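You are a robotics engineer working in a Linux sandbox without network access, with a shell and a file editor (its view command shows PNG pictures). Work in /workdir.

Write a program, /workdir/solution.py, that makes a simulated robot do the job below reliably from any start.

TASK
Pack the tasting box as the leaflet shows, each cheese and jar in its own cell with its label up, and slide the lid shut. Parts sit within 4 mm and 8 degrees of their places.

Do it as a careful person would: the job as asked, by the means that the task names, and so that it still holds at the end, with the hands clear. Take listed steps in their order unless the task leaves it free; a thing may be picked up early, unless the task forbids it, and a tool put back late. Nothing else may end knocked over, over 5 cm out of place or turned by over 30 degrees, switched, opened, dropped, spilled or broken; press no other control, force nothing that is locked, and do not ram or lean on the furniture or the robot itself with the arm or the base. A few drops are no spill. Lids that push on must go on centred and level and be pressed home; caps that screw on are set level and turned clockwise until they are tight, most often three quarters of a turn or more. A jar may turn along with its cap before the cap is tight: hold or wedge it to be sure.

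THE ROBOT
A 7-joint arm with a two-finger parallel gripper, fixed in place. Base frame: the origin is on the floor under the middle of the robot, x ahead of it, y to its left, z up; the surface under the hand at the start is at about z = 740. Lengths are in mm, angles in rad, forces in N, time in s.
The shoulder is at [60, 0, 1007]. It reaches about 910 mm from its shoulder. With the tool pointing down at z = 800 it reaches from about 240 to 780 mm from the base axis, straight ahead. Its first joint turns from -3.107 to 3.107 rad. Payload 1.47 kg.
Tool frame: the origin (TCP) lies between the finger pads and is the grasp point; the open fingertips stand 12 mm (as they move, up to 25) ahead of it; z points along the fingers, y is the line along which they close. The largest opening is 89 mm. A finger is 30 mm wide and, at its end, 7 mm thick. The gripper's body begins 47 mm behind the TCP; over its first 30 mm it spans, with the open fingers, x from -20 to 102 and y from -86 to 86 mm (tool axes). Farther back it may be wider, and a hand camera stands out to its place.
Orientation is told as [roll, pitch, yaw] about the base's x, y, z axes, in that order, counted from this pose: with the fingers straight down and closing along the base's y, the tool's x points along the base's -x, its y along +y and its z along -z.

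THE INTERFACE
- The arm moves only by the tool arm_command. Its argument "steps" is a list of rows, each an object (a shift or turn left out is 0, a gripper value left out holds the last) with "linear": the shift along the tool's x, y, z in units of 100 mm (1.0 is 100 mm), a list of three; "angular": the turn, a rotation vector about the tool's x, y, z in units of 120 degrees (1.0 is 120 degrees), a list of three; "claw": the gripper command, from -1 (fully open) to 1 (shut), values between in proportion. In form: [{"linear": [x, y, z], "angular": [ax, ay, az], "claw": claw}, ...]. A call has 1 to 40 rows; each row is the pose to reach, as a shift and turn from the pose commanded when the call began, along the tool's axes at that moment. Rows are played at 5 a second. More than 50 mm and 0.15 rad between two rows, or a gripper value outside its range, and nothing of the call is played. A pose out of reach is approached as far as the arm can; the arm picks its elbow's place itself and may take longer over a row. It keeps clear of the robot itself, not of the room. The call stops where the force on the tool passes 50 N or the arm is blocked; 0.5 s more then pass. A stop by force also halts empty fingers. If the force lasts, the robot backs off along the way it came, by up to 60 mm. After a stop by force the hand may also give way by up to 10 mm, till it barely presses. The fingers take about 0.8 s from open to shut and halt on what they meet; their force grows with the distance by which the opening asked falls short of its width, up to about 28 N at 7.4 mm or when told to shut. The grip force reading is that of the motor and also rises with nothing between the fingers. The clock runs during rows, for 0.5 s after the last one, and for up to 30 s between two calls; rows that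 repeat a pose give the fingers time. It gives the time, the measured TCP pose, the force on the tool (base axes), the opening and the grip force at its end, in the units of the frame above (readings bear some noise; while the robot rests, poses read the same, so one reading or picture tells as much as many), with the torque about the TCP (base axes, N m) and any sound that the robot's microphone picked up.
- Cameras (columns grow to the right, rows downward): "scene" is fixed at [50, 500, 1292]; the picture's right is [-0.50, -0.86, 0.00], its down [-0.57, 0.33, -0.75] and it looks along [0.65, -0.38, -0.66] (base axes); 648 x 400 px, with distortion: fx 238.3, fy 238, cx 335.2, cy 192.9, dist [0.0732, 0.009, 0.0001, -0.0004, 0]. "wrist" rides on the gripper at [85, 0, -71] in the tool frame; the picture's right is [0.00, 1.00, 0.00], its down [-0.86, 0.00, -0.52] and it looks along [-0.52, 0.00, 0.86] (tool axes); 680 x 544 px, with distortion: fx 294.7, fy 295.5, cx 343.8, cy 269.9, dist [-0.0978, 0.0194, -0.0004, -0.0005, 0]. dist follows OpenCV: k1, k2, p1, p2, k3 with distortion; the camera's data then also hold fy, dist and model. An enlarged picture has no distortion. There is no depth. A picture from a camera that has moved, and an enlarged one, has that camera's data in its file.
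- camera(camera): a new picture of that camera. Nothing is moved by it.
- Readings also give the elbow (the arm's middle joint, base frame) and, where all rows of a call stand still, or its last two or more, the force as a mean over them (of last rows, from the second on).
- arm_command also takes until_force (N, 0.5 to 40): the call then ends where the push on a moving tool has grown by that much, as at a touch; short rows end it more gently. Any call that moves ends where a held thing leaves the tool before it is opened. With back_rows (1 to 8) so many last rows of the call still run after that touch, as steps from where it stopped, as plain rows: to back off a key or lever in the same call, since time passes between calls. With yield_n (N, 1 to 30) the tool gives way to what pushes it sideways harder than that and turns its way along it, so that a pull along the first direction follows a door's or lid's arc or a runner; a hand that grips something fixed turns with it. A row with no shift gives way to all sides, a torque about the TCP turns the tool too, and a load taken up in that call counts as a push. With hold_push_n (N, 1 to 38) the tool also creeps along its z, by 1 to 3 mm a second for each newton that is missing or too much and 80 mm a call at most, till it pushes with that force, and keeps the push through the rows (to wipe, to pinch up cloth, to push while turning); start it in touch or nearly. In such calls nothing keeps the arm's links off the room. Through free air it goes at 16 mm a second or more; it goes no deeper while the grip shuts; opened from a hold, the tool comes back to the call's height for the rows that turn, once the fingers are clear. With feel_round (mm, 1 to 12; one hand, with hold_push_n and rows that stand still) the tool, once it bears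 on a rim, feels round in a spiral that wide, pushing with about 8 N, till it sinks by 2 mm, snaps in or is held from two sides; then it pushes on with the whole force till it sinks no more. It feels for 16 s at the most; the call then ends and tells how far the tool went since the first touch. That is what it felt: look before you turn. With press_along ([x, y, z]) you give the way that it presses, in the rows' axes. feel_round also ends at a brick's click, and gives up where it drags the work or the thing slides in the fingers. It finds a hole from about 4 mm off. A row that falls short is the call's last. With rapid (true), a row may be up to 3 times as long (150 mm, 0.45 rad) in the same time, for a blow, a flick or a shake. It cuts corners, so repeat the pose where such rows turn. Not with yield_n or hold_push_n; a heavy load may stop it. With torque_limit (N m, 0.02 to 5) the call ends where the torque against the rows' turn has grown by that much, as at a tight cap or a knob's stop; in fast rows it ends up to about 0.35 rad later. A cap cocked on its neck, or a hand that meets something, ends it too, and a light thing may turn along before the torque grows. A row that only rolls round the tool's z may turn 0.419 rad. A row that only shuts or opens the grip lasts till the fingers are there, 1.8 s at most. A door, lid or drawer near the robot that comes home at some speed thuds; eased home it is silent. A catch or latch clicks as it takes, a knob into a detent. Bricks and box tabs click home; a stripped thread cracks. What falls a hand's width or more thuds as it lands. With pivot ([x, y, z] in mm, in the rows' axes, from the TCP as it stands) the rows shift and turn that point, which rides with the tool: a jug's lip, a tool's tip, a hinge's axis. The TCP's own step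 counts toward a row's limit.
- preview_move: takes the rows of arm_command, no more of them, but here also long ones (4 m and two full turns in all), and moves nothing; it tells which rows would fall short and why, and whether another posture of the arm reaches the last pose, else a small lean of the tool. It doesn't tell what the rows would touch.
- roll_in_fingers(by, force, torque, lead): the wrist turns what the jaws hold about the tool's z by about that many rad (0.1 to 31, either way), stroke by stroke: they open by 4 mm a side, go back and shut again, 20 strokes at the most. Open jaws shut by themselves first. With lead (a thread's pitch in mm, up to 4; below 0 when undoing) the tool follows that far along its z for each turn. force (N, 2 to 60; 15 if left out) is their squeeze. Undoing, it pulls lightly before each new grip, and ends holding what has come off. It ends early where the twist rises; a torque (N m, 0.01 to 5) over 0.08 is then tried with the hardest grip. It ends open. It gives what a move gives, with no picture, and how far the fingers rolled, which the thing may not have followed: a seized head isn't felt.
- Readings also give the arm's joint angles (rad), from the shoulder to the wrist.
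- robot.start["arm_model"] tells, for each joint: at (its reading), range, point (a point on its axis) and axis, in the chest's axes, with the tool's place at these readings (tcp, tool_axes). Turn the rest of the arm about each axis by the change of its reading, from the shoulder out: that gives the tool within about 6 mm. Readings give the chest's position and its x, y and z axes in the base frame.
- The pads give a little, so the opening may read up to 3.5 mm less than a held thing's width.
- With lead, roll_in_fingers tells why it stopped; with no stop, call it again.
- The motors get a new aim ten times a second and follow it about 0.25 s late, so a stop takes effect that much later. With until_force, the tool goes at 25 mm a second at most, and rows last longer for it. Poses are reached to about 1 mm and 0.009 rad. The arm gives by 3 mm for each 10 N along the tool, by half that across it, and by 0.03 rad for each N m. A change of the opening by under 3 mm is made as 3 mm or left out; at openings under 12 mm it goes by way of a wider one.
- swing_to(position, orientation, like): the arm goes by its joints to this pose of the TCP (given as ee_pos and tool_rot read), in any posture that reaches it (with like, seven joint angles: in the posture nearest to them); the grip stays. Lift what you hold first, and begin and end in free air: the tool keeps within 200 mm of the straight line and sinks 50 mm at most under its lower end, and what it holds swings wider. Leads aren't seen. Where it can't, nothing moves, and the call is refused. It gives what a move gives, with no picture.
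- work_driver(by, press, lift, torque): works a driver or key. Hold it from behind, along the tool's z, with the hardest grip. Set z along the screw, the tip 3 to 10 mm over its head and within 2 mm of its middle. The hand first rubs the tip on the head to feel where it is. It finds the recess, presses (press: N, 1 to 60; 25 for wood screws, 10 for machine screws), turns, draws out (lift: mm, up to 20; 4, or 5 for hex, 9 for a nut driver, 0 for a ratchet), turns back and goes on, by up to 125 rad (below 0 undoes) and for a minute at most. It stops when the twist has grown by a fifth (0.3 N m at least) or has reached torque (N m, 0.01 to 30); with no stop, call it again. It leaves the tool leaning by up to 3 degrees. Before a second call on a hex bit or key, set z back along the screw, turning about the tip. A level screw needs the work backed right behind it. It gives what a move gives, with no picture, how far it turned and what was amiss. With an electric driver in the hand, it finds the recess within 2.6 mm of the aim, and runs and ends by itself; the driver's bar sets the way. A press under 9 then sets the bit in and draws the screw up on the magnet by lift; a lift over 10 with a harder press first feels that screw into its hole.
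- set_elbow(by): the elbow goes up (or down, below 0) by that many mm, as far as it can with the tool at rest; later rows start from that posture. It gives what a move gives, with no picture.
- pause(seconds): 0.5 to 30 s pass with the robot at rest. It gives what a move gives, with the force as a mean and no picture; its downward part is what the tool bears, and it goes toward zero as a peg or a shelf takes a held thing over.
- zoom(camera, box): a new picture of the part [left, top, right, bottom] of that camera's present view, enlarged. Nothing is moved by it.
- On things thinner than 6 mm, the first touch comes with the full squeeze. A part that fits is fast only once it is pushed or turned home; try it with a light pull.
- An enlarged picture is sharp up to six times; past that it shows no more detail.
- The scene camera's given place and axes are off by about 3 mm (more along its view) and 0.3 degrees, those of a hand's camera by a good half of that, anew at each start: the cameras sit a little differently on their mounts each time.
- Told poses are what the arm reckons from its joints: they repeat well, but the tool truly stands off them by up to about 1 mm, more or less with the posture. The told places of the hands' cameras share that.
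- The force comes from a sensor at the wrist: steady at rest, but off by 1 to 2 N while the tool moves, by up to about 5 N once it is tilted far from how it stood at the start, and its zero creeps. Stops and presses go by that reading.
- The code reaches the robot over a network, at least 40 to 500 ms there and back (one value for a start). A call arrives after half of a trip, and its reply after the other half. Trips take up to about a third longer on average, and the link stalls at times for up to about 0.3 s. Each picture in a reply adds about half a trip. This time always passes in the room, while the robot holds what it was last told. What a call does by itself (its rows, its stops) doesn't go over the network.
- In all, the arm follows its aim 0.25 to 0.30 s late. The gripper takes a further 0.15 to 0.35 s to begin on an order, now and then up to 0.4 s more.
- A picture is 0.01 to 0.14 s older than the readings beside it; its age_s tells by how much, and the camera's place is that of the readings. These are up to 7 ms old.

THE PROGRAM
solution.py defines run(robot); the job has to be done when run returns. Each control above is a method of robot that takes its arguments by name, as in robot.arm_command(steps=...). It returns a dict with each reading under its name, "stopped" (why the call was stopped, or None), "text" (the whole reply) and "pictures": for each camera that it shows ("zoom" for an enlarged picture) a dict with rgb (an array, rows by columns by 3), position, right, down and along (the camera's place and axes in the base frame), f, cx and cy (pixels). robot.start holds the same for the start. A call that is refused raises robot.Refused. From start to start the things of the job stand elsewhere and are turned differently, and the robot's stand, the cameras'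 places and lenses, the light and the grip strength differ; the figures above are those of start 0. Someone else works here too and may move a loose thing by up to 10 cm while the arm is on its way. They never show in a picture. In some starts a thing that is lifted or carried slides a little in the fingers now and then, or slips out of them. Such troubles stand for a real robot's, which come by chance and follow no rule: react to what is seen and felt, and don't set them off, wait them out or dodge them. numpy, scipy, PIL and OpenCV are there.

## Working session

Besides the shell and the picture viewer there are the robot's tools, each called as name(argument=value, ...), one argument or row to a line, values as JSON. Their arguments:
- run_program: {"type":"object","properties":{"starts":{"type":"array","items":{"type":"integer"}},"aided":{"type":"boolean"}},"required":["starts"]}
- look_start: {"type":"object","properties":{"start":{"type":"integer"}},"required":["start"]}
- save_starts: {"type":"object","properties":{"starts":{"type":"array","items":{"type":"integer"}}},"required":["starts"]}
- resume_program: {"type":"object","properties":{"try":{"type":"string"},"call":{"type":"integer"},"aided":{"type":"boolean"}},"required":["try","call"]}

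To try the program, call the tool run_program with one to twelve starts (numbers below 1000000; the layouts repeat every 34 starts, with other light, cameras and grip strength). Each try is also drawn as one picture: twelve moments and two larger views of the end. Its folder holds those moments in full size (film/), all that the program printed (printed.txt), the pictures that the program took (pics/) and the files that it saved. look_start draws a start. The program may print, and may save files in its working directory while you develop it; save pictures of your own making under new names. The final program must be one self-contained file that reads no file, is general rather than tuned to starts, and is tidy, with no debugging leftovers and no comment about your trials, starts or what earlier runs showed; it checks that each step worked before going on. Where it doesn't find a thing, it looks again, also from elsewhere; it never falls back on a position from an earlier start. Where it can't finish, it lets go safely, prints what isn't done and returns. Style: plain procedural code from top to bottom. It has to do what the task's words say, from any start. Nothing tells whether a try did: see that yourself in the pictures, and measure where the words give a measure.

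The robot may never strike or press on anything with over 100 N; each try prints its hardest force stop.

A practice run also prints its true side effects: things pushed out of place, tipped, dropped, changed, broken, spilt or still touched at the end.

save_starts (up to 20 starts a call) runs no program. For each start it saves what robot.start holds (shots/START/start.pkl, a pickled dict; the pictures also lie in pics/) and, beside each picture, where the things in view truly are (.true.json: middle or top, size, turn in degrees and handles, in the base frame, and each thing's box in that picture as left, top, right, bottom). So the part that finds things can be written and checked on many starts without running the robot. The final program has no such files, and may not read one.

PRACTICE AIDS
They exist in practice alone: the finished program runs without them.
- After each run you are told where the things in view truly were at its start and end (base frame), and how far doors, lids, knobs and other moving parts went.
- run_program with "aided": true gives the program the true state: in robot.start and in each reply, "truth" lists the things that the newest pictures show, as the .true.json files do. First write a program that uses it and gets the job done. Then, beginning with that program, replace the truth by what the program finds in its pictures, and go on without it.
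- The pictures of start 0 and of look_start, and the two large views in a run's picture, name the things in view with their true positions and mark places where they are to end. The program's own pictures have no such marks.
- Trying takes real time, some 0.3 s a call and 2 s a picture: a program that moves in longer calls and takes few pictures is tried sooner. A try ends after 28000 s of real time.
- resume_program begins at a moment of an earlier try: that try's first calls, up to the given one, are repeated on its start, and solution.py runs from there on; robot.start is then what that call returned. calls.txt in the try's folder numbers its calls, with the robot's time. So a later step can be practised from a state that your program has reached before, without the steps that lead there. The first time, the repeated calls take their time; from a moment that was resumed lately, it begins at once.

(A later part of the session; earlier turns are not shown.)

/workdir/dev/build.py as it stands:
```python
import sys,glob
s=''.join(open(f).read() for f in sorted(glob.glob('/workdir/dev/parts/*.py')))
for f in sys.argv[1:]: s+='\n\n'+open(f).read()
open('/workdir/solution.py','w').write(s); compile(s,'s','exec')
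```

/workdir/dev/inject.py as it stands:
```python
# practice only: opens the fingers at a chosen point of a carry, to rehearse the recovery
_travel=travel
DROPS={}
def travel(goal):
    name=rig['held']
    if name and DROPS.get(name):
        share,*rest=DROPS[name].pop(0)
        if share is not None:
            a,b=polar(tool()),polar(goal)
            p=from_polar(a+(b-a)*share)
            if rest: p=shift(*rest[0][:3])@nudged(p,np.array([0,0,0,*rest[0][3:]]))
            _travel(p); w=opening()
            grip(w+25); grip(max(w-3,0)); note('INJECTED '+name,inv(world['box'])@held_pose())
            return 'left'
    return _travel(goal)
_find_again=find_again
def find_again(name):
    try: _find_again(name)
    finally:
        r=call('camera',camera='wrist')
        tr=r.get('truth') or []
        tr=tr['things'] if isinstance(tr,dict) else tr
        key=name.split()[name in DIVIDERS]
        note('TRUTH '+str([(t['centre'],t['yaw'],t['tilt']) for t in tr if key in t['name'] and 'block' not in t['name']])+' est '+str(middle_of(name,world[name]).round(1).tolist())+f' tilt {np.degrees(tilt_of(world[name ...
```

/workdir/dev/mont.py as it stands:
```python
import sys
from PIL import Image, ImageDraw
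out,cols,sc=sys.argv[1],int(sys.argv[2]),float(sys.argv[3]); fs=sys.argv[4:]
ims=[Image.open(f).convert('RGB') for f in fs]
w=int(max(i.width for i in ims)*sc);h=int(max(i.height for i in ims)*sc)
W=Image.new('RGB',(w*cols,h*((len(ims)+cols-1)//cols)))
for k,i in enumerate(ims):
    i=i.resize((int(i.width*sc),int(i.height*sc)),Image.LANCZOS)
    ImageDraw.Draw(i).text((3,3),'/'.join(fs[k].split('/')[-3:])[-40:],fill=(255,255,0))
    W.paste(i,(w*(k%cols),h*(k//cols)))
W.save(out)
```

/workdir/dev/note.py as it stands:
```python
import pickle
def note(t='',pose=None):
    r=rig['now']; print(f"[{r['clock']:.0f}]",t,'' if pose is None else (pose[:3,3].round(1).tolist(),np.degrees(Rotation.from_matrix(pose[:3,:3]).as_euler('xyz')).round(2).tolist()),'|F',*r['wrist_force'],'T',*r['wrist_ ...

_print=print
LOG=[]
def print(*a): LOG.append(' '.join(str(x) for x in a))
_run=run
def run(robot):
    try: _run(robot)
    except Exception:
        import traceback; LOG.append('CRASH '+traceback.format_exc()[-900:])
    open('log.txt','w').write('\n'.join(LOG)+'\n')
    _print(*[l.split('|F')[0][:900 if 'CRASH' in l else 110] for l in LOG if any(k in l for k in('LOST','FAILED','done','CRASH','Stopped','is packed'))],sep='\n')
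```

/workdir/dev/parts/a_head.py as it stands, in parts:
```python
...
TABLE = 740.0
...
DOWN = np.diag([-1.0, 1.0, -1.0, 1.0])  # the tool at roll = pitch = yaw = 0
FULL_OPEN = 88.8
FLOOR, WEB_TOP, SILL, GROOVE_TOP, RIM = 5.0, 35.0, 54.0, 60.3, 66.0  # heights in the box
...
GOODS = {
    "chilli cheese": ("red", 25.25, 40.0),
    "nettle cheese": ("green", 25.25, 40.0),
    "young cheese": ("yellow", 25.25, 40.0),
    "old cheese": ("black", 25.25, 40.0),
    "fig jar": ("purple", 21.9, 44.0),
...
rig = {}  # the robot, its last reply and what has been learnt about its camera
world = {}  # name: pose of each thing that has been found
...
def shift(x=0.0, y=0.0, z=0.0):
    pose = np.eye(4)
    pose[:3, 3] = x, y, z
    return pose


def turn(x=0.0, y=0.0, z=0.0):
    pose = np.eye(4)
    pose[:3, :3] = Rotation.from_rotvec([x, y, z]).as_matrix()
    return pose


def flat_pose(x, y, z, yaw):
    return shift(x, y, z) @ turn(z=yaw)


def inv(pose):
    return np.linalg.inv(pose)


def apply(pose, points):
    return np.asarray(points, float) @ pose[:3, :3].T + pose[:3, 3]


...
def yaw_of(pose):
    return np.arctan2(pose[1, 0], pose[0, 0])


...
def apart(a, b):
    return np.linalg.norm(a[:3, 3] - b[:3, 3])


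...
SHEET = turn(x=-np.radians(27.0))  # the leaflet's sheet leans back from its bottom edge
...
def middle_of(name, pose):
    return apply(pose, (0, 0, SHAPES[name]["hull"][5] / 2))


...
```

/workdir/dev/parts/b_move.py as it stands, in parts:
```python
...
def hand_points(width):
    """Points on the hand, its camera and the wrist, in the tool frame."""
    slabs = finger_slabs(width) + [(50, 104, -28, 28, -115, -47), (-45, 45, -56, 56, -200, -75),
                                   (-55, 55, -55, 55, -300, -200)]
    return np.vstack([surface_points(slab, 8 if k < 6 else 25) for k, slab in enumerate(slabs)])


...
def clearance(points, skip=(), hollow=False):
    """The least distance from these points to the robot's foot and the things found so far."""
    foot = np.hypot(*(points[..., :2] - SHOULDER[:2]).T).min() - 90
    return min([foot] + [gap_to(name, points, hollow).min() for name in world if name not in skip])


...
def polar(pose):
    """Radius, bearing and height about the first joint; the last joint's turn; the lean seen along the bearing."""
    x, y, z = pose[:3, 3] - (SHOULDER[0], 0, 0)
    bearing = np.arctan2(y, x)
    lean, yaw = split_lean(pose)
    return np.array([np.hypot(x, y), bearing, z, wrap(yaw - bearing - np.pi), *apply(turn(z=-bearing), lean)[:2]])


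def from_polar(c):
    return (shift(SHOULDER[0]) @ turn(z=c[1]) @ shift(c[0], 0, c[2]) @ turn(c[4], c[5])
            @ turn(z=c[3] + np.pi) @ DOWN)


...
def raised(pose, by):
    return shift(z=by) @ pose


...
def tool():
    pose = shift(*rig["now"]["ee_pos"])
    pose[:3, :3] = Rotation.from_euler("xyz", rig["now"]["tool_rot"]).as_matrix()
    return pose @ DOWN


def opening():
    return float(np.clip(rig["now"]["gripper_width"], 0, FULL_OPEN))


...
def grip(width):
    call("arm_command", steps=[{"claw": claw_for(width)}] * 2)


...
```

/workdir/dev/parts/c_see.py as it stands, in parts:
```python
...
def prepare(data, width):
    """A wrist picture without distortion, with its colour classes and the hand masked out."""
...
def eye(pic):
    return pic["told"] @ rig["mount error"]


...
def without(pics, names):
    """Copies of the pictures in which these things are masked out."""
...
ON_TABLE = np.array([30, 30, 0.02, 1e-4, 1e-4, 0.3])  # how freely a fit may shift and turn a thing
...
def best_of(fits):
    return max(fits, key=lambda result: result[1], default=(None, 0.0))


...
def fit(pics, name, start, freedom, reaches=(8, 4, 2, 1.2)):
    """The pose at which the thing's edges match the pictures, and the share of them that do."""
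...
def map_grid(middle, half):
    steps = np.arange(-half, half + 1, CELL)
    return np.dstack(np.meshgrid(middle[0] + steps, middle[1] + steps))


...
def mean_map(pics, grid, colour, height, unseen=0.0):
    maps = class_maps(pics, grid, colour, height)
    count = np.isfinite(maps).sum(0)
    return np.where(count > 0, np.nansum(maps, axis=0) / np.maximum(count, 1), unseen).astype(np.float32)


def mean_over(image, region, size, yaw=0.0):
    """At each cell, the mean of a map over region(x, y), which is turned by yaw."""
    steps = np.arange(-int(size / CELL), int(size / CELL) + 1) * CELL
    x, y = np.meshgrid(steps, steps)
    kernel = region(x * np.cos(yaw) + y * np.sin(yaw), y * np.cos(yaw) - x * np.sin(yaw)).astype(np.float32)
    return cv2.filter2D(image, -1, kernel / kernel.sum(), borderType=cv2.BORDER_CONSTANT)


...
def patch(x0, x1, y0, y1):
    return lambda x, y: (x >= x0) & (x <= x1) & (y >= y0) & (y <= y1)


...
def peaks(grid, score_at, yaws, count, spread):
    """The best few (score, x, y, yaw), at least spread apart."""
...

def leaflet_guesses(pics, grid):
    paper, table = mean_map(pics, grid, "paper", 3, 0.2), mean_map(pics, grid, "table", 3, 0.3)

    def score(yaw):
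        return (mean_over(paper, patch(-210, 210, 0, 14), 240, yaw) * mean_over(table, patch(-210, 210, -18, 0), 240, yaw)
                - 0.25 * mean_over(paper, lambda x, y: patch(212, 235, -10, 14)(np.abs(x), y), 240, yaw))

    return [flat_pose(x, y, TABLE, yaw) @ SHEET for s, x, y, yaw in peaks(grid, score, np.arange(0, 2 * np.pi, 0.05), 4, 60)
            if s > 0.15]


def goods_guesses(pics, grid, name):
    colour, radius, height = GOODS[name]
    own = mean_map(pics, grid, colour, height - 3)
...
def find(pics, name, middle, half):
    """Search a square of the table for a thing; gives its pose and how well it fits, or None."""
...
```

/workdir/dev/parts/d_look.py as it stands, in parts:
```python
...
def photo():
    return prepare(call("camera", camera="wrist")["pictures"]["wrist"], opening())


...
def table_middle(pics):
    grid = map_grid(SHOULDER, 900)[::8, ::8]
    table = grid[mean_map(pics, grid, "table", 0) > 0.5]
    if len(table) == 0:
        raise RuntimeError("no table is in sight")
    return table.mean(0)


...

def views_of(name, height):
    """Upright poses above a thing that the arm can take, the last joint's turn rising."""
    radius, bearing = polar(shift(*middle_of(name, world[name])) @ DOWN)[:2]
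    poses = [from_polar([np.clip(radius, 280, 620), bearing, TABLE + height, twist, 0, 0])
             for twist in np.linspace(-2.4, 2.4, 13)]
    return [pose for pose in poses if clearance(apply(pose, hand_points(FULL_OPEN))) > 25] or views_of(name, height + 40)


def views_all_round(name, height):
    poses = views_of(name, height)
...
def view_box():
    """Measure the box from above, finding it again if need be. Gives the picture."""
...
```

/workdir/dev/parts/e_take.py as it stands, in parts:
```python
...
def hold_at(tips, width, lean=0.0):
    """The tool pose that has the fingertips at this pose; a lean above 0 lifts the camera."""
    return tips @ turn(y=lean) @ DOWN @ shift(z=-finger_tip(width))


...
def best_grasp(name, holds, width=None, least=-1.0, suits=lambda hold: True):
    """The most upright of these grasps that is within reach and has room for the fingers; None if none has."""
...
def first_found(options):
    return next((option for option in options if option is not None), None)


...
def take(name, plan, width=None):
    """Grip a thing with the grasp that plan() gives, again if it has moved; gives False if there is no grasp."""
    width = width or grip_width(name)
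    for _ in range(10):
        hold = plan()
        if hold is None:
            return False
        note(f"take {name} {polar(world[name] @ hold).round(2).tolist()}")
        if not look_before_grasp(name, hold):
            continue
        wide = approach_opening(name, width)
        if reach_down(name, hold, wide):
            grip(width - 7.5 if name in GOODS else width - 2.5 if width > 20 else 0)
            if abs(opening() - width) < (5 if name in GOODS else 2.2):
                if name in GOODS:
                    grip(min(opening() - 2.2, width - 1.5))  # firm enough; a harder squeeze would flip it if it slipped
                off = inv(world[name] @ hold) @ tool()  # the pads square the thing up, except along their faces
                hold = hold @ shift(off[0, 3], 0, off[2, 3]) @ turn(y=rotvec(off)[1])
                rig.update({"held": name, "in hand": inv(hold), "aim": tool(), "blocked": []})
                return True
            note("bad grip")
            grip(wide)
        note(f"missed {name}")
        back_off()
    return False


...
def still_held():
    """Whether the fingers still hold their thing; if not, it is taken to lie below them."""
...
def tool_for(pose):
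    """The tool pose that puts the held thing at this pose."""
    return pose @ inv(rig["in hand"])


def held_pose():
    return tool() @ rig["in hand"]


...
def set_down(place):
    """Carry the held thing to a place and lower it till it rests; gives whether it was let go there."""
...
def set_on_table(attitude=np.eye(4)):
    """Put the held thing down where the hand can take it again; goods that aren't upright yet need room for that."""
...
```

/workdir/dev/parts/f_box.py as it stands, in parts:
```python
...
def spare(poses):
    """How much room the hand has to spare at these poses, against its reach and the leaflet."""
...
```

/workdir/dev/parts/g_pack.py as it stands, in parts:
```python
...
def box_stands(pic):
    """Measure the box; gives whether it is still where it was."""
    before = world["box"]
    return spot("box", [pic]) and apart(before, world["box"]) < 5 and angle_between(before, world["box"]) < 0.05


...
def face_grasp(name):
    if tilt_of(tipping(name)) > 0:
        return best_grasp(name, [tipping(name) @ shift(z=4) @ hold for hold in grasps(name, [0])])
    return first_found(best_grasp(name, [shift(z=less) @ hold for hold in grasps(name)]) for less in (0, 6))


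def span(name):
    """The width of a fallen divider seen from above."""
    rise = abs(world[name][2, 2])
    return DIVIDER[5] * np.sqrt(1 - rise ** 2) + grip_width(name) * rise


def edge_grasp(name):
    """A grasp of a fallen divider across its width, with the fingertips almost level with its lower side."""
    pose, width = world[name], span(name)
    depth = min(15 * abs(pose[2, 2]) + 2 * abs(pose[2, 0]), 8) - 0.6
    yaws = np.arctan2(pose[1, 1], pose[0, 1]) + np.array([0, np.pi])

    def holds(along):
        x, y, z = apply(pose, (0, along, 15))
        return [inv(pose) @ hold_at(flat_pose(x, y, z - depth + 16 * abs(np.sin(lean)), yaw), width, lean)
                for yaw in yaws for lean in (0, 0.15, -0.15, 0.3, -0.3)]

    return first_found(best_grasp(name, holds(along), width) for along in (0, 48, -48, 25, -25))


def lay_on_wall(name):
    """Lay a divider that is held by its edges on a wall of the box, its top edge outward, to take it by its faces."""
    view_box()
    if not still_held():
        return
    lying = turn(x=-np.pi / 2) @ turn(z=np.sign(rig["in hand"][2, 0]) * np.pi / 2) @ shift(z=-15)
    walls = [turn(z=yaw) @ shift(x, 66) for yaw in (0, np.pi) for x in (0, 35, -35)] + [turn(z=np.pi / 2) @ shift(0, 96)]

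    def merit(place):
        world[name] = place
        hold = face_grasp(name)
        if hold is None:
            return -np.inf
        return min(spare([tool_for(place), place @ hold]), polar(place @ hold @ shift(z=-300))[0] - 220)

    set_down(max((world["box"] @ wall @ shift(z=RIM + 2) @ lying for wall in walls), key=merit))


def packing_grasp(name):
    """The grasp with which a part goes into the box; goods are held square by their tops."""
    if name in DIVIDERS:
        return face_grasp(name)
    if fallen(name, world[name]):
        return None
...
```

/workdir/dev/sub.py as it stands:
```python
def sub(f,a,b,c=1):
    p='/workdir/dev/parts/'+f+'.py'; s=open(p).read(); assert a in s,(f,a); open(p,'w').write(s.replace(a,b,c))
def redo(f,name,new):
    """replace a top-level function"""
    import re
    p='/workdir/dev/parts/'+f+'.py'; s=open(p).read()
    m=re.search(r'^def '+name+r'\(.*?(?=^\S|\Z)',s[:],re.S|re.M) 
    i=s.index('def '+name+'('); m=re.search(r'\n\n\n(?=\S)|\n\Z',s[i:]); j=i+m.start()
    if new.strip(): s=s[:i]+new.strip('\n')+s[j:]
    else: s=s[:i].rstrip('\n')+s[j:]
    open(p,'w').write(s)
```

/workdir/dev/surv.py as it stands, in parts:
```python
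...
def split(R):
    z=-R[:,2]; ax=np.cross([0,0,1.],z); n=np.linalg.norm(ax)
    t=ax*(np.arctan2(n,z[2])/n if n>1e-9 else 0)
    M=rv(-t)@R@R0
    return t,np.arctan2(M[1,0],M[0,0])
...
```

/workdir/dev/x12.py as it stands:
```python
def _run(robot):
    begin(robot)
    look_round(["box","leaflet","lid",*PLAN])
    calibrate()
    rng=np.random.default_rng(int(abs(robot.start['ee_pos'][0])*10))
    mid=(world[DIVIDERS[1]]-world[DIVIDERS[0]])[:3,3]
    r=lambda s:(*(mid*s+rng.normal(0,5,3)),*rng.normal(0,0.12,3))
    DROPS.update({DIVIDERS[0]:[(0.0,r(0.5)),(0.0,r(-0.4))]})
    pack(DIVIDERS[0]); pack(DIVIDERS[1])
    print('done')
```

View /workdir/dev/m.png

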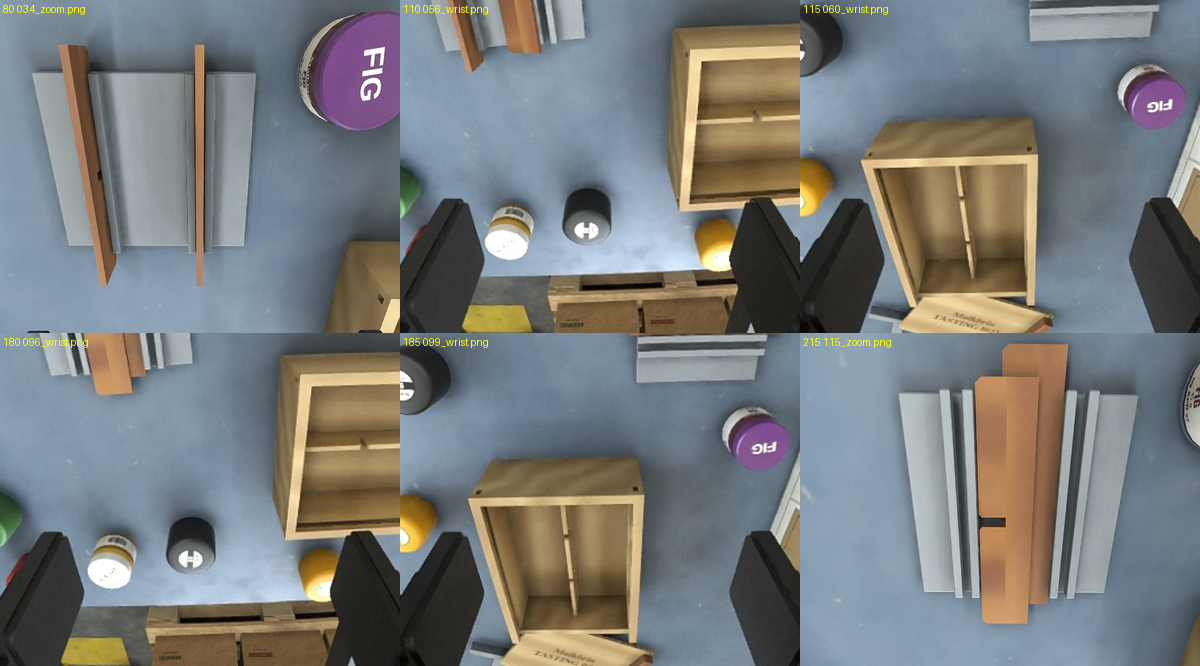

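```bash
cd /workdir && grep -E "bad grip|LOST" runs/033_start16/log.txt runs/033_start18/log.txt | sed 's/(\[.*\]) //' | cut -c1-150; grep -c LOST runs/032_*/log.txt; grep -h LOST runs/032_*/log.txt | sed 's/|F.*//' | cut -c1-100; grep -i -E "block|rest" runs/032_start12/*.txt | head -5 | cut -c1-400
```

```text
runs/033_start16/log.txt:[96] LOST first divider |F 0.1 -0.1 -0.3 T 0.01 0.0 0.01 w 0.0 18.9  
runs/033_start16/log.txt:[166] LOST first divider |F -0.2 0.1 -0.4 T -0.02 -0.04 0.01 w 0.0 19.1  
runs/033_start16/log.txt:[227] bad grip  |F -0.9 0.5 4.0 T 0.08 -0.04 0.03 w 27.5 0.3  
runs/033_start16/log.txt:[245] bad grip  |F -1.4 0.4 3.9 T 0.08 -0.04 0.02 w 27.2 0.2  
runs/033_start16/log.txt:[264] bad grip  |F -0.2 1.1 4.1 T 0.11 -0.06 0.02 w 27.5 1.0  
runs/033_start16/log.txt:[298] LOST first divider |F -0.1 0.3 -0.7 T -0.05 -0.04 -0.03 w 27.5 0.0  
runs/033_start18/log.txt:[75] LOST first divider |F 0.2 0.2 -0.9 T 0.0 0.07 0.02 w 0.0 22.6  
runs/033_start18/log.txt:[130] LOST first divider |F -0.3 -0.3 0.2 T 0.04 -0.05 0.01 w 0.0 22.7  
runs/033_start18/log.txt:[242] bad grip  |F 0.5 0.4 4.9 T -0.07 0.05 0.0 w 26.9 0.0  
runs/033_start18/log.txt:[261] LOST first divider |F -0.1 0.1 -0.8 T -0.01 0.02 0.01 w 27.2 0.0  
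runs/033_start18/log.txt:[340] LOST first divider |F -0.1 0.1 0.1 T -0.01 -0.03 0.0 w 27.9 0.0  
runs/033_start18/log.txt:[390] bad grip  |F -0.3 -0.8 2.6 T -0.08 -0.08 0.0 w 27.9 0.5  
runs/033_start18/log.txt:[407] bad grip  |F -0.6 -0.6 0.1 T 0.02 -0.09 0.02 w 27.5 0.4  
runs/032_start1/log.txt:0
runs/032_start11/log.txt:0
runs/032_start12/log.txt:6
runs/032_start15/log.txt:0
runs/032_start17/log.txt:0
runs/032_start20/log.txt:0
runs/032_start22/log.txt:0
runs/032_start23/log.txt:0
[92] LOST first divider ([634.3, 380.2, 828.2], [0.34, 0.06, 73.92]) 
[515] LOST nettle cheese ([600.5, 572.5, 798.0], [0.08, -0.26, 8.99]) 
[565] LOST nettle cheese ([597.3, 564.9, 797.4], [0.06, 0.15, 4.85]) 
[639] LOST nettle cheese ([619.8, 468.7, 797.6], [-0.3, -0.11, -10.47]) 
[967] LOST mustard jar ([416.5, 680.9, 798.6], [0.1, -0.06, -0.3]) 
[1222] LOST lid ([553.0, 211.9, 815.2], [0.29, -0.23, 72.09]) 
```

```bash
cd /workdir && python3 dev/mont.py dev/m.png 4 0.8 runs/032_start*/leaf.png; python3 -c "
from PIL import Image; print(Image.open('dev/m.png').size)"
```

```text
(1344, 474)
```

View /workdir/dev/m.png

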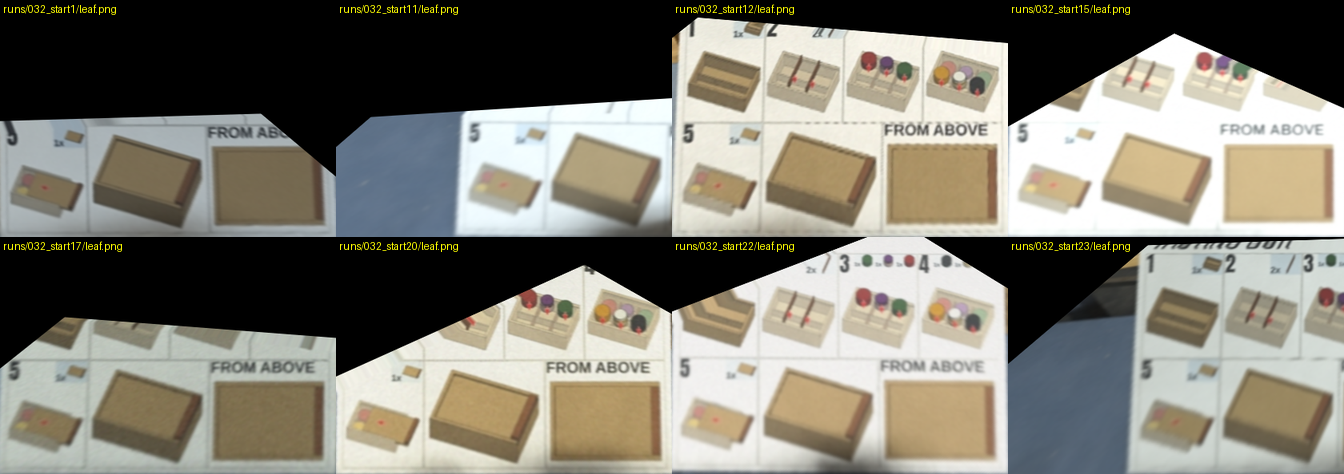

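```bash
cd /workdir && cat dev/off.py dev/t_surv.py; ls runs/032_start11/pics | head -12; ls runs/032_start23/pics | head -12; python3 dev/mont.py dev/m.png 4 0.5 $(ls runs/032_start11/pics/*wrist.png | head -5 | tail -4) $(ls runs/032_start23/pics/*wrist.png | head -5| tail -4)
```

```text
import pickle,sys,time,glob
exec(''.join(open(f).read() for f in sorted(glob.glob('/workdir/dev/parts/*.py'))))
from PIL import Image
def init(start):
    rig.clear(); world.clear()
    T=shift(*start['ee_pos']); T[:3,:3]=Rotation.from_euler('xyz',start['tool_rot']).as_matrix(); T=T@DOWN
    rig['mount']=inv(T)@told_camera(start['pictures']['wrist']); rig['mount error']=np.eye(4); rig.update(held=None,packed=[],lost=set(),blocked=[])
def draw(pic,items,sc=1):
    im=cv2.resize(pic['rgb'].clip(0,255).astype('u1'),None,fx=sc,fy=sc); im[cv2.resize(pic['seen'],None,fx=sc,fy=sc)==0]//=2
    for name,pose in items:
        pts,_,_=edge_samples(SHAPES[name],apply(inv(pose),eye(pic)[:3,3]))
        for u,v in project(pic,apply(pose,pts)): cv2.circle(im,(int((u+.5)*sc),int((v+.5)*sc)),1,(255,0,255),-1)
    return im
TN={'box':'open tasting box','lid':'sliding box lid','leaflet':'leaflet','first divider':'cross divider','second divider':'cross divider'}
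def truth_err(truth,name,pose):
    c=[t for t in truth if t['name']==TN.get(name) or (name in GOODS and name.split()[0] in t['name'])]
    if not c or pose is None: return None
    if name=='leaflet':
        P=pose@inv(SHEET); t=c[0]; return apply(inv(P),t['centre']).round(0), round(np.degrees(wrap(yaw_of(P)-np.radians(t['yaw']))),1)
    h=SHAPES[name]['hull']; m=apply(pose,[0,0,h[5]/2]); t=min(c,key=lambda t:np.linalg.norm(m-t['centre']))
    dy=np.degrees(wrap(yaw_of(pose)-np.radians(t['yaw'])))
    if name in DIVIDERS: dy=(dy+90)%180-90
    if name in GOODS: dy=0
    return (m-t['centre']).round(1),round(float(dy),1),round(float(np.degrees(tilt_of(pose))-t['tilt']),1)
exec(open('dev/off.py').read())
for s in map(int,sys.argv[1:]):
    o=pickle.load(open(f'runs/007_start{s}/surv.pkl','rb')); init(o['start']); t0=time.time()
    pics=[prepare(v,88.8) for v in o['views']]
    mid=np.mean([t['centre'] for t in o['truth']],0)
    print('start',s)
    for name in ['box','leaflet','lid',*DIVIDERS,*GOODS]:
        pose,q=find(without(pics,list(world)),name,mid,600)
        if pose is not None: world[name]=pose
        e=truth_err(o['truth'],name,pose)
        if name in('leaflet','lid','box') or e is None or np.abs(e[0]).max()>3.5 or q<.5: print('  ',name,round(q,2),e)
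    print('  t',round(time.time()-t0,1))
    Image.fromarray(np.hstack([draw(p,world.items()) for p in pics])).save(f'dev/g/s{s}.png')
000_scene.json
000_scene.png
000_wrist.json
000_wrist.png
005_wrist.json
005_wrist.png
007_wrist.json
007_wrist.png
010_wrist.json
010_wrist.png
012_wrist.json
012_wrist.png
000_scene.json
000_scene.png
000_wrist.json
000_wrist.png
005_wrist.json
005_wrist.png
008_wrist.json
008_wrist.png
012_wrist.json
012_wrist.png
016_wrist.json
016_wrist.png
```

View /workdir/dev/m.png

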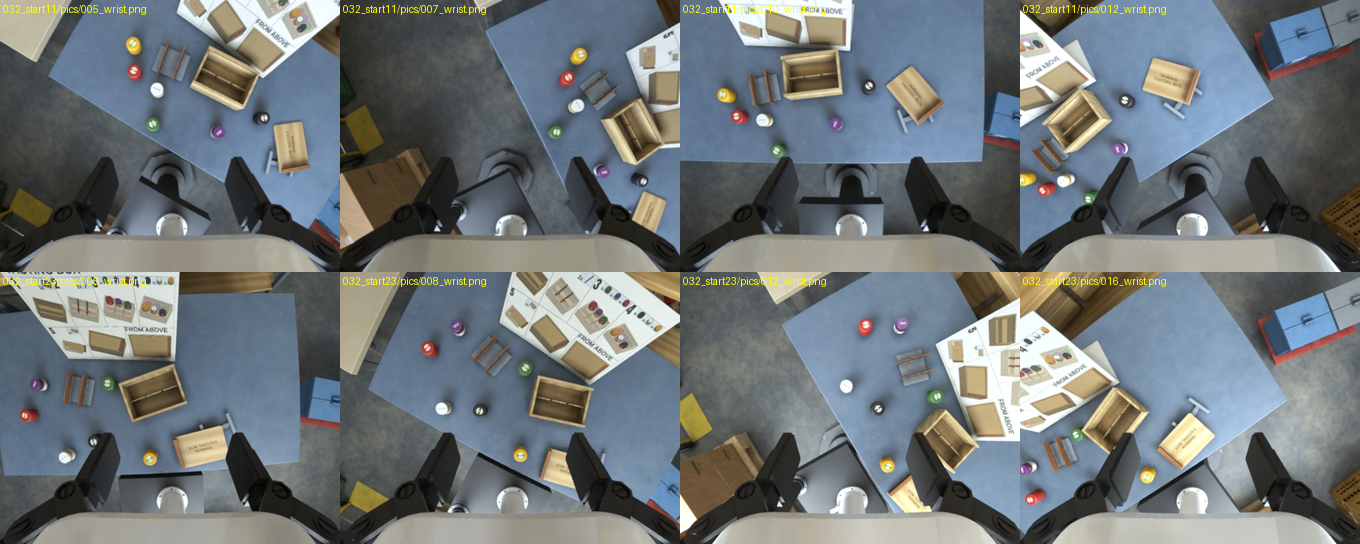

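```bash
cd /workdir && cat runs/032_start11/pics/005_wrist.json; echo; cat >> dev/off.py <<'E'
import json
def load(f):
    d=json.load(open(f[:-4]+'.json')); d['rgb']=np.array(Image.open(f).convert('RGB')); return d
def run_survey(run):
    fs=sorted(glob.glob(f'/workdir/runs/{run}/pics/*.png'),key=lambda f:int(f.split('/')[-1].split('_')[0]))
    d0=load(f'/workdir/runs/{run}/pics/000_wrist.png')
    rig.clear(); world.clear(); rig.update(held=None,packed=[],lost=set(),blocked=[]); rig['mount error']=np.eye(4)
    m=np.eye(4); m[:3,3]=85,0,-71; m[:3,:3]=Rotation.from_matrix(np.array([[0,1,0],[-.86,0,-.52],[-.52,0,.86]]).T).as_matrix(); rig['mount']=m
    out=[]
    for f in fs:
        if '/000_' in f: continue
        if 'zoom' in f: break
        d=load(f)
        if d['position'][2]<1150: break
        out.append(prepare(d,88.8))
    return out
E
cat > dev/t_leaf.py <<'E'
exec(open('dev/off.py').read())
for run in sys.argv[1:]:
    pics=run_survey(run); mid=table_middle(pics)
    world['box'],q=find(pics,'box',mid,750); rest=without(pics,['box'])
    g=leaflet_guesses(rest,map_grid(mid,750))
    print(run,len(pics),[(x[:2,3].round().tolist(),round(yaw_of(x),2),*(lambda p,q:(p[:2,3].round().tolist(),round(q,2)))(*fit(rest,'leaflet',x,ON_TABLE,(14,8,4,2)))) for x in g])
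E
python3 dev/t_leaf.py 032_start11 032_start23 032_start1 032_start12; grep -h -i leaflet shots/{11,23}/pics/*true.json | head -0; python3 - <<'E'
import json,glob
for s in (11,23,1,12):
  for f in glob.glob(f'/workdir/shots/{s}/pics/*true.json'):
    print(s,[(t['centre'],t['yaw'],t['size']) for t in json.load(open(f))['things'] if 'leaf' in t['name']])
E
```

```text
{"position": [412.7, 214.6, 1302.9], "right": [0.5165, -0.8563, 0.0024], "down": [-0.855, -0.5156, 0.0565], "along": [-0.0472, -0.0312, -0.9984], "f": 294.7, "cx": 343.8, "cy": 269.9, "fy": 295.5, "dist": [-0.0978, 0.0194, -0.0004, -0.0005, 0], "model": "radial", "age_s": 0.044}
032_start11 4 [([798.0, 439.0], np.float64(-1.63), [804.0, 454.0], np.float64(0.32)), ([795.0, 379.0], np.float64(-1.58), [796.0, 367.0], np.float64(0.43)), ([957.0, -65.0], np.float64(-0.33), [964.0, -67.0], np.float64(0.26)), ([810.0, -2.0], np.float64(-0.08), [833.0, -1.0], np.float64(0.25))]
032_start23 5 [([649.0, 295.0], np.float64(-1.68), [652.0, 316.0], np.float64(0.45)), ([184.0, -335.0], np.float64(1.55), [180.0, -335.0], np.float64(0.33)), ([643.0, 235.0], np.float64(-1.68), [645.0, 240.0], np.float64(0.29)), ([184.0, -275.0], np.float64(1.6), [180.0, -262.0], np.float64(0.28))]
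032_start1 4 [([822.0, 344.0], np.float64(-0.68), [822.0, 346.0], np.float64(0.48)), ([870.0, 305.0], np.float64(-0.68), [882.0, 296.0], np.float64(0.27)), ([774.0, 383.0], np.float64(-0.68), [782.0, 380.0], np.float64(0.23)), ([918.0, 266.0], np.float64(-0.68), [917.0, 267.0], np.float64(0.27))]
032_start12 4 [([688.0, 87.0], np.float64(-1.63), [688.0, 87.0], np.float64(0.66)), ([682.0, 27.0], np.float64(-1.63), [684.0, 32.0], np.float64(0.35)), ([691.0, 147.0], np.float64(-1.63), [692.0, 141.0], np.float64(0.38)), ([679.0, -33.0], np.float64(-1.63), [681.0, -16.0], np.float64(0.33))]
11 []
11 []
23 [([732.0, 156.0, 873.0], -96.0, [420.0, 193.0, 265.0])]
23 [([732.0, 156.0, 873.0], -96.0, [420.0, 193.0, 265.0])]
1 []
1 []
12 [([781.0, 81.0, 873.0], -94.0, [420.0, 193.0, 265.0])]
12 [([781.0, 81.0, 873.0], -94.0, [420.0, 193.0, 265.0])]
```

```bash
cd /workdir && cat > dev/e.py <<'E'
exec(open('/workdir/dev/sub.py').read())
redo('c_see','leaflet_guesses','''
def leaflet_guesses(pics, grid):
    paper, table = mean_map(pics, grid, "paper", 3, 0.2), mean_map(pics, grid, "table", 3, 0.3)
    bare = mean_map(pics, grid, "table", 3)

    def score(yaw):
        return (mean_over(paper, patch(-210, 210, 0, 14), 240, yaw) * mean_over(table, patch(-210, 210, -18, 0), 240, yaw)
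                - mean_over(bare, patch(-210, 210, 6, 60), 240, yaw)
                - 0.25 * mean_over(paper, lambda x, y: patch(212, 235, -10, 14)(np.abs(x), y), 240, yaw))

    return [flat_pose(x, y, TABLE, yaw) @ SHEET for s, x, y, yaw in peaks(grid, score, np.arange(0, 2 * np.pi, 0.05), 6, 40)
            if s > 0]
''')
E
python3 dev/e.py; cat > dev/t_leaf.py <<'E'
exec(open('dev/off.py').read())
from multiprocessing import Pool
def one(run):
    pics=run_survey(run); mid=table_middle(pics)
    world['box'],q=find(pics,'box',mid,750); rest=without(pics,['box'])
    g=leaflet_guesses(rest,map_grid(mid,750))
    fs=[fit(rest,'leaflet',x,ON_TABLE,(14,8,4,2)) for x in g]
    s=int(run.split('start')[1])%34
    tr=[t for f in glob.glob(f'shots/{s}/pics/*true.json') for t in json.load(open(f))['things'] if 'leaf' in t['name']]
    p,q=best_of(fs)
    e=apply(inv(p@inv(SHEET)),tr[0]['centre'])[:2].round().tolist() if tr else None
    return run,len(pics),[round(float(q),2) for p,q in fs],p[:2,3].round().tolist(),e
for r in Pool(4).map(one,sys.argv[1:]): print(*r)
E
nproc; python3 dev/t_leaf.py $(cd runs; ls -d 032_* 033_* 027_* 019_* 021_*)
```

```text
2
019_start0 5 [0.49, 0.29, 0.27, 0.25, 0.21, 0.23] [649.0, 126.0] [-1.0, 96.0]
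019_start10 5 [0.35, 0.21, 0.19, 0.22, 0.17, 0.18] [540.0, 31.0] [0.0, 92.0]
019_start2 10 [0.65, 0.39, 0.31, 0.31, 0.35, 0.36] [819.0, 138.0] None
019_start5 7 [0.41, 0.12, 0.14, 0.13, 0.13, 0.12] [679.0, 150.0] None
019_start6 5 [0.53, 0.31, 0.29, 0.28, 0.26, 0.25] [134.0, -637.0] None
019_start8 4 [0.76, 0.46, 0.5, 0.47, 0.39, 0.44] [747.0, 154.0] None
021_start1 4 [0.47, 0.26, 0.25, 0.29, 0.25, 0.21] [822.0, 346.0] None
021_start4 3 [0.86, 0.57, 0.52, 0.55, 0.49, 0.55] [815.0, 283.0] None
027_start13 4 [0.8, 0.49, 0.54, 0.5, 0.42, 0.61] [739.0, 245.0] [1.0, 93.0]
032_start1 4 [0.48, 0.28, 0.27, 0.3, 0.23, 0.27] [822.0, 346.0] None
032_start11 4 [0.51, 0.28, 0.24, 0.27, 0.0, 0.24] [782.0, 214.0] None
032_start12 4 [0.66, 0.4, 0.39, 0.33, 0.39, 0.33] [688.0, 87.0] [0.0, 93.0]
032_start15 4 [0.74, 0.5, 0.54, 0.46, 0.47, 0.13] [782.0, 39.0] None
032_start17 4 [0.77, 0.59, 0.58, 0.43, 0.53, 0.47] [799.0, 253.0] None
032_start20 5 [0.72, 0.45, 0.45, 0.42, 0.36, 0.38] [748.0, 212.0] None
032_start22 6 [0.43, 0.25, 0.25, 0.2, 0.22, 0.24] [714.0, 130.0] None
032_start23 5 [0.31, 0.3, 0.56, 0.28, 0.26, 0.28] [637.0, 164.0] [-2.0, 96.0]
033_start14 4 [0.72, 0.54, 0.54, 0.44, 0.49, 0.43] [813.0, 82.0] None
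033_start16 5 [0.49, 0.26, 0.27, 0.25, 0.22, 0.39] [699.0, 370.0] None
033_start18 2 [0.76, 0.39, 0.46, 0.4, 0.41, 0.35] [648.0, 81.0] [2.0, 98.0]
```

```bash
cd /workdir && cat > dev/e.py <<'E'
exec(open('/workdir/dev/sub.py').read())
sub('e_take','''            grip(width - 7.5 if name in GOODS else width - 2.5 if width > 20 else 0)
            if abs(opening() - width) < (5 if name in GOODS else 2.2):''','''            grip(width - 7.5 if width > 20 else 0)
            if abs(opening() - width) < (5 if width > 20 else 2.2):''')
sub('e_take','''            note("bad grip")
''','''            note("bad grip")
            rig["blocked"].append(world[name] @ hold)
''')
redo('g_pack','edge_grasp','''
def edge_grasp(name):
    """A grasp of a fallen divider across its width: well round an end that juts out, else level with its lower side."""
    pose, width = world[name], span(name)
    depth = min(15 * abs(pose[2, 2]) + 2 * abs(pose[2, 0]), 8) - 0.6
    yaws = np.arctan2(pose[1, 1], pose[0, 1]) + np.array([0, np.pi])

    def holds(along, deeper):
        x, y, z = apply(pose, (0, along, 15))
        return [inv(pose) @ hold_at(flat_pose(x, y, z - depth - deeper + 16 * abs(np.sin(lean)), yaw), width, lean)
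                for yaw in yaws for lean in (0, 0.15, -0.15, 0.3, -0.3)]

    spots = [holds(68, 3) + holds(-68, 3), holds(0, 0), holds(48, 0) + holds(-48, 0), holds(25, 0) + holds(-25, 0)]
    return first_found(best_grasp(name, choice, width) for choice in spots)
''')
redo('g_pack','lay_on_wall','''
def lay_on_wall(name):
    """Lay a divider that is held by its edges on a wall of the box, its top edge outward, to take it by its faces."""
    lying = shift(z=RIM + 2) @ turn(x=-np.pi / 2) @ turn(z=np.sign(rig["in hand"][2, 0]) * np.pi / 2) @ shift(z=-15)
    walls = [turn(z=yaw) @ shift(x, 66) for yaw in (0, np.pi) for x in (0, 35, -35)] + [turn(z=np.pi / 2) @ shift(0, 96)]

    def merit(wall):
        place = world[name] = world["box"] @ wall @ lying
        hold = face_grasp(name)
        if hold is None:
            return -np.inf
        room = min(spare([tool_for(place), place @ hold]), polar(place @ hold @ shift(z=-300))[0] - 220)
        return min(room, 40) - 0.05 * apart(place, tool())

    wall = max(walls, key=merit)
    travel(tool_for(raised(world["box"] @ wall @ lying, 70)))
    if still_held() and box_stands(photo()):
        set_down(world["box"] @ wall @ lying)
    elif still_held():
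        view_box()
        if still_held():
            set_on_table(held_pose())
''')
redo('d_look','views_of','''
def views_of(name, height):
    """Poses above a thing, or leaning towards it if it is far, that the arm can take; the last joint's turn rising."""
    radius, bearing = polar(shift(*middle_of(name, world[name])) @ DOWN)[:2]
    lean = np.arctan(max(radius - 620, 0) / height)
    poses = [from_polar([np.clip(radius, 280, 620), bearing, TABLE + height, twist, 0, -lean])
             for twist in np.linspace(-2.4, 2.4, 13)]
    return [pose for pose in poses if clearance(apply(pose, hand_points(FULL_OPEN))) > 25] or views_of(name, height + 40)
''')
E
python3 dev/e.py; python3 dev/build.py dev/note.py dev/inject.py dev/x12.py
```

```text
(no output)
```

run_program(
  starts=[16,14,18],
  aided=true,
)

```text
start 16: the program ran to its end; ended at 918 s after 380 calls; force stops 0; side effects: none; picture: runs/034_start16/film.png
truly, at the start (base frame, mm): open tasting box middle [471.0, 263.0, 773.0], turned -90.0 degrees; cross divider middle [586.0, 526.0, 761.0], turned -89.0 degrees; cross divider middle [587.0, 466.0, 761.0], turned -89.0 degrees; baby chilli cheese middle [311.0, 638.0, 760.0], turned 116.0 degrees; mini fig jam jar middle [639.0, 392.0, 762.0], turned -171.0 degrees; baby nettle cheese middle [397.0, 656.0, 760.0], turned -106.0 degrees; baby young cheese middle [302.0, 301.0, 760.0], turned 73.0 degrees; mini mustard jar middle [341.0, 535.0, 762.0], turned -50.0 degrees; baby old cheese middle [356.0, 449.0, 760.0], turned 174.0 degrees; sliding box lid middle [463.0, 36.0, 758.0], turned -35.0 degrees
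truly, at the end (base frame, mm): open tasting box middle [471.0, 263.0, 773.0], turned -90.0 degrees; cross divider middle [580.0, 486.0, 756.0], turned -88.0 degrees; cross divider middle [570.0, 497.0, 748.0], turned -23.0 degrees; baby chilli cheese middle [311.0, 638.0, 760.0], turned 116.0 degrees; mini fig jam jar middle [639.0, 392.0, 762.0], turned -171.0 degrees; baby nettle cheese middle [397.0, 656.0, 760.0], turned -106.0 degrees; baby young cheese middle [302.0, 301.0, 760.0], turned 73.0 degrees; mini mustard jar middle [341.0, 535.0, 762.0], turned -50.0 degrees; baby old cheese middle [356.0, 449.0, 760.0], turned 174.0 degrees; sliding box lid middle [463.0, 36.0, 758.0], turned -35.0 degrees
[90] LOST first divider ([588.2, 482.9, 804.3], [3.38, 2.06, 99.61]) 
[156] LOST first divider ([583.0, 494.1, 798.7], [1.42, -3.71, 87.08]) 
CRASH Traceback (most recent call last):
  File "solution.py", line 2153, in run
    try: _run(robot)
         ~~~~^^^^^^^
  File "solution.py", line 2194, in _run
    pack(DIVIDERS[0]); pack(DIVIDERS[1])
    ~~~~^^^^^^^^^^^^^
  File "solution.py", line 1906, in pack
    if fetch(name):
       ~~~~~^^^^^^
  File "solution.py", line 1853, in fetch
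    (turn_up_divider if name in DIVIDERS else turn_up_goods)(name)
    ~~~~~~~~~~~~~~~~~~~~~~~~~~~~~~~~~~~~~~~~~~~~~~~~~~~~~~~~^^^^^^
  File "solution.py", line 1827, in turn_up_divider
    draw_aside(name)
    ~~~~~~~~~~^^^^^^
  File "solution.py", line 1484, in draw_aside
    pose, room = pressing_pose(name), room_map(name)
                 ~~~~~~~~~~~~~^^^^^^
  File "solution.py", line 1478, in pressing_pose
    raise RuntimeError(f"there is no way to grip the {name}")
RuntimeError: there is no way to grip the first divider

start 14: the program ran to its end; ended at 1012 s after 488 calls; force stops 0; side effects: none; picture: runs/034_start14/film.png
truly, at the start (base frame, mm): open tasting box middle [558.0, 108.0, 773.0], turned -89.0 degrees; cross divider middle [641.0, 357.0, 761.0], turned -84.0 degrees; cross divider middle [647.0, 298.0, 761.0], turned -84.0 degrees; baby chilli cheese middle [490.0, 298.0, 760.0], turned 177.0 degrees; mini fig jam jar middle [703.0, 178.0, 762.0], turned 75.0 degrees; baby nettle cheese middle [636.0, 450.0, 760.0], turned -145.0 degrees; baby young cheese middle [403.0, 87.0, 760.0], turned 146.0 degrees; mini mustard jar middle [425.0, 200.0, 762.0], turned 115.0 degrees; baby old cheese middle [395.0, 303.0, 760.0], turned -87.0 degrees; sliding box lid middle [582.0, -117.0, 749.0], turned 94.0 degrees; divider block middle [644.0, 327.0, 748.0], turned -84.0 degrees
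truly, at the end (base frame, mm): open tasting box middle [560.0, 108.0, 773.0], turned -89.0 degrees; cross divider middle [560.0, 139.0, 760.0], turned -89.0 degrees; cross divider middle [561.0, 77.0, 760.0], turned 91.0 degrees; baby chilli cheese middle [487.0, 297.0, 760.0], turned 176.0 degrees; mini fig jam jar middle [703.0, 178.0, 762.0], turned 75.0 degrees; baby young cheese middle [403.0, 87.0, 760.0], turned 146.0 degrees; mini mustard jar middle [425.0, 200.0, 762.0], turned 115.0 degrees; baby old cheese middle [395.0, 303.0, 760.0], turned -87.0 degrees; sliding box lid middle [582.0, -117.0, 749.0], turned 94.0 degrees; divider block middle [616.0, 339.0, 748.0], turned -83.0 degrees; leaflet middle [904.0, 79.0, 873.0], turned -90.0 degrees; lid rest middle [450.0, -190.0, 747.0], turned -90.0 degrees
[82] LOST first divider ([636.8, 341.8, 807.9], [4.25, -10.17, 90.8]) 
[154] LOST first divider ([648.8, 316.3, 808.5], [3.85, 5.14, 93.08]) 
done

start 18: the program ran to its end; ended at 468 s after 210 calls; force stops 0; side effects: none; picture: runs/034_start18/film.png
truly, at the start (base frame, mm): open tasting box middle [473.0, 126.0, 773.0], turned 95.0 degrees; cross divider middle [537.0, 425.0, 761.0], turned -99.0 degrees; cross divider middle [528.0, 365.0, 761.0], turned -99.0 degrees; baby chilli cheese middle [322.0, 383.0, 760.0], turned -78.0 degrees; mini fig jam jar middle [345.0, 72.0, 762.0], turned 44.0 degrees; baby nettle cheese middle [417.0, 575.0, 760.0], turned 15.0 degrees; baby young cheese middle [312.0, 299.0, 760.0], turned 11.0 degrees; mini mustard jar middle [291.0, 530.0, 762.0], turned -95.0 degrees; baby old cheese middle [536.0, 286.0, 760.0], turned -93.0 degrees; sliding box lid middle [464.0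, -145.0, 758.0], turned -63.0 degrees; divider block middle [532.0, 395.0, 748.0], turned -99.0 degrees; leaflet middle [746.0, 76.0, 873.0], turned -92.0 degrees
truly, at the end (base frame, mm): open tasting box middle [475.0, 127.0, 773.0], turned 95.0 degrees; cross divider middle [472.0, 158.0, 760.0], turned -85.0 degrees; cross divider middle [478.0, 96.0, 760.0], turned 95.0 degrees; baby chilli cheese middle [322.0, 383.0, 760.0], turned -78.0 degrees; mini fig jam jar middle [345.0, 72.0, 762.0], turned 44.0 degrees; baby nettle cheese middle [417.0, 575.0, 760.0], turned 15.0 degrees; baby young cheese middle [312.0, 299.0, 760.0], turned 11.0 degrees; mini mustard jar middle [291.0, 530.0, 762.0], turned -95.0 degrees; baby old cheese middle [536.0, 286.0, 760.0], turned -93.0 degrees; sliding box lid middle [464.0, -145.0, 758.0], turned -63.0 degrees; leaflet middle [746.0, 76.0, 873.0], turned -92.0 degrees; lid rest middle [360.0, -134.0, 747.0], turned -113.0 degrees; divider block middle [534.0, 400.0, 748.0], turned -99.0 degrees
[76] LOST first divider ([525.4, 404.9, 813.3], [23.54, -8.64, 79.61]) 
[130] LOST first divider ([533.7, 409.5, 808.7], [1.44, 4.18, 80.62]) 
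done
```

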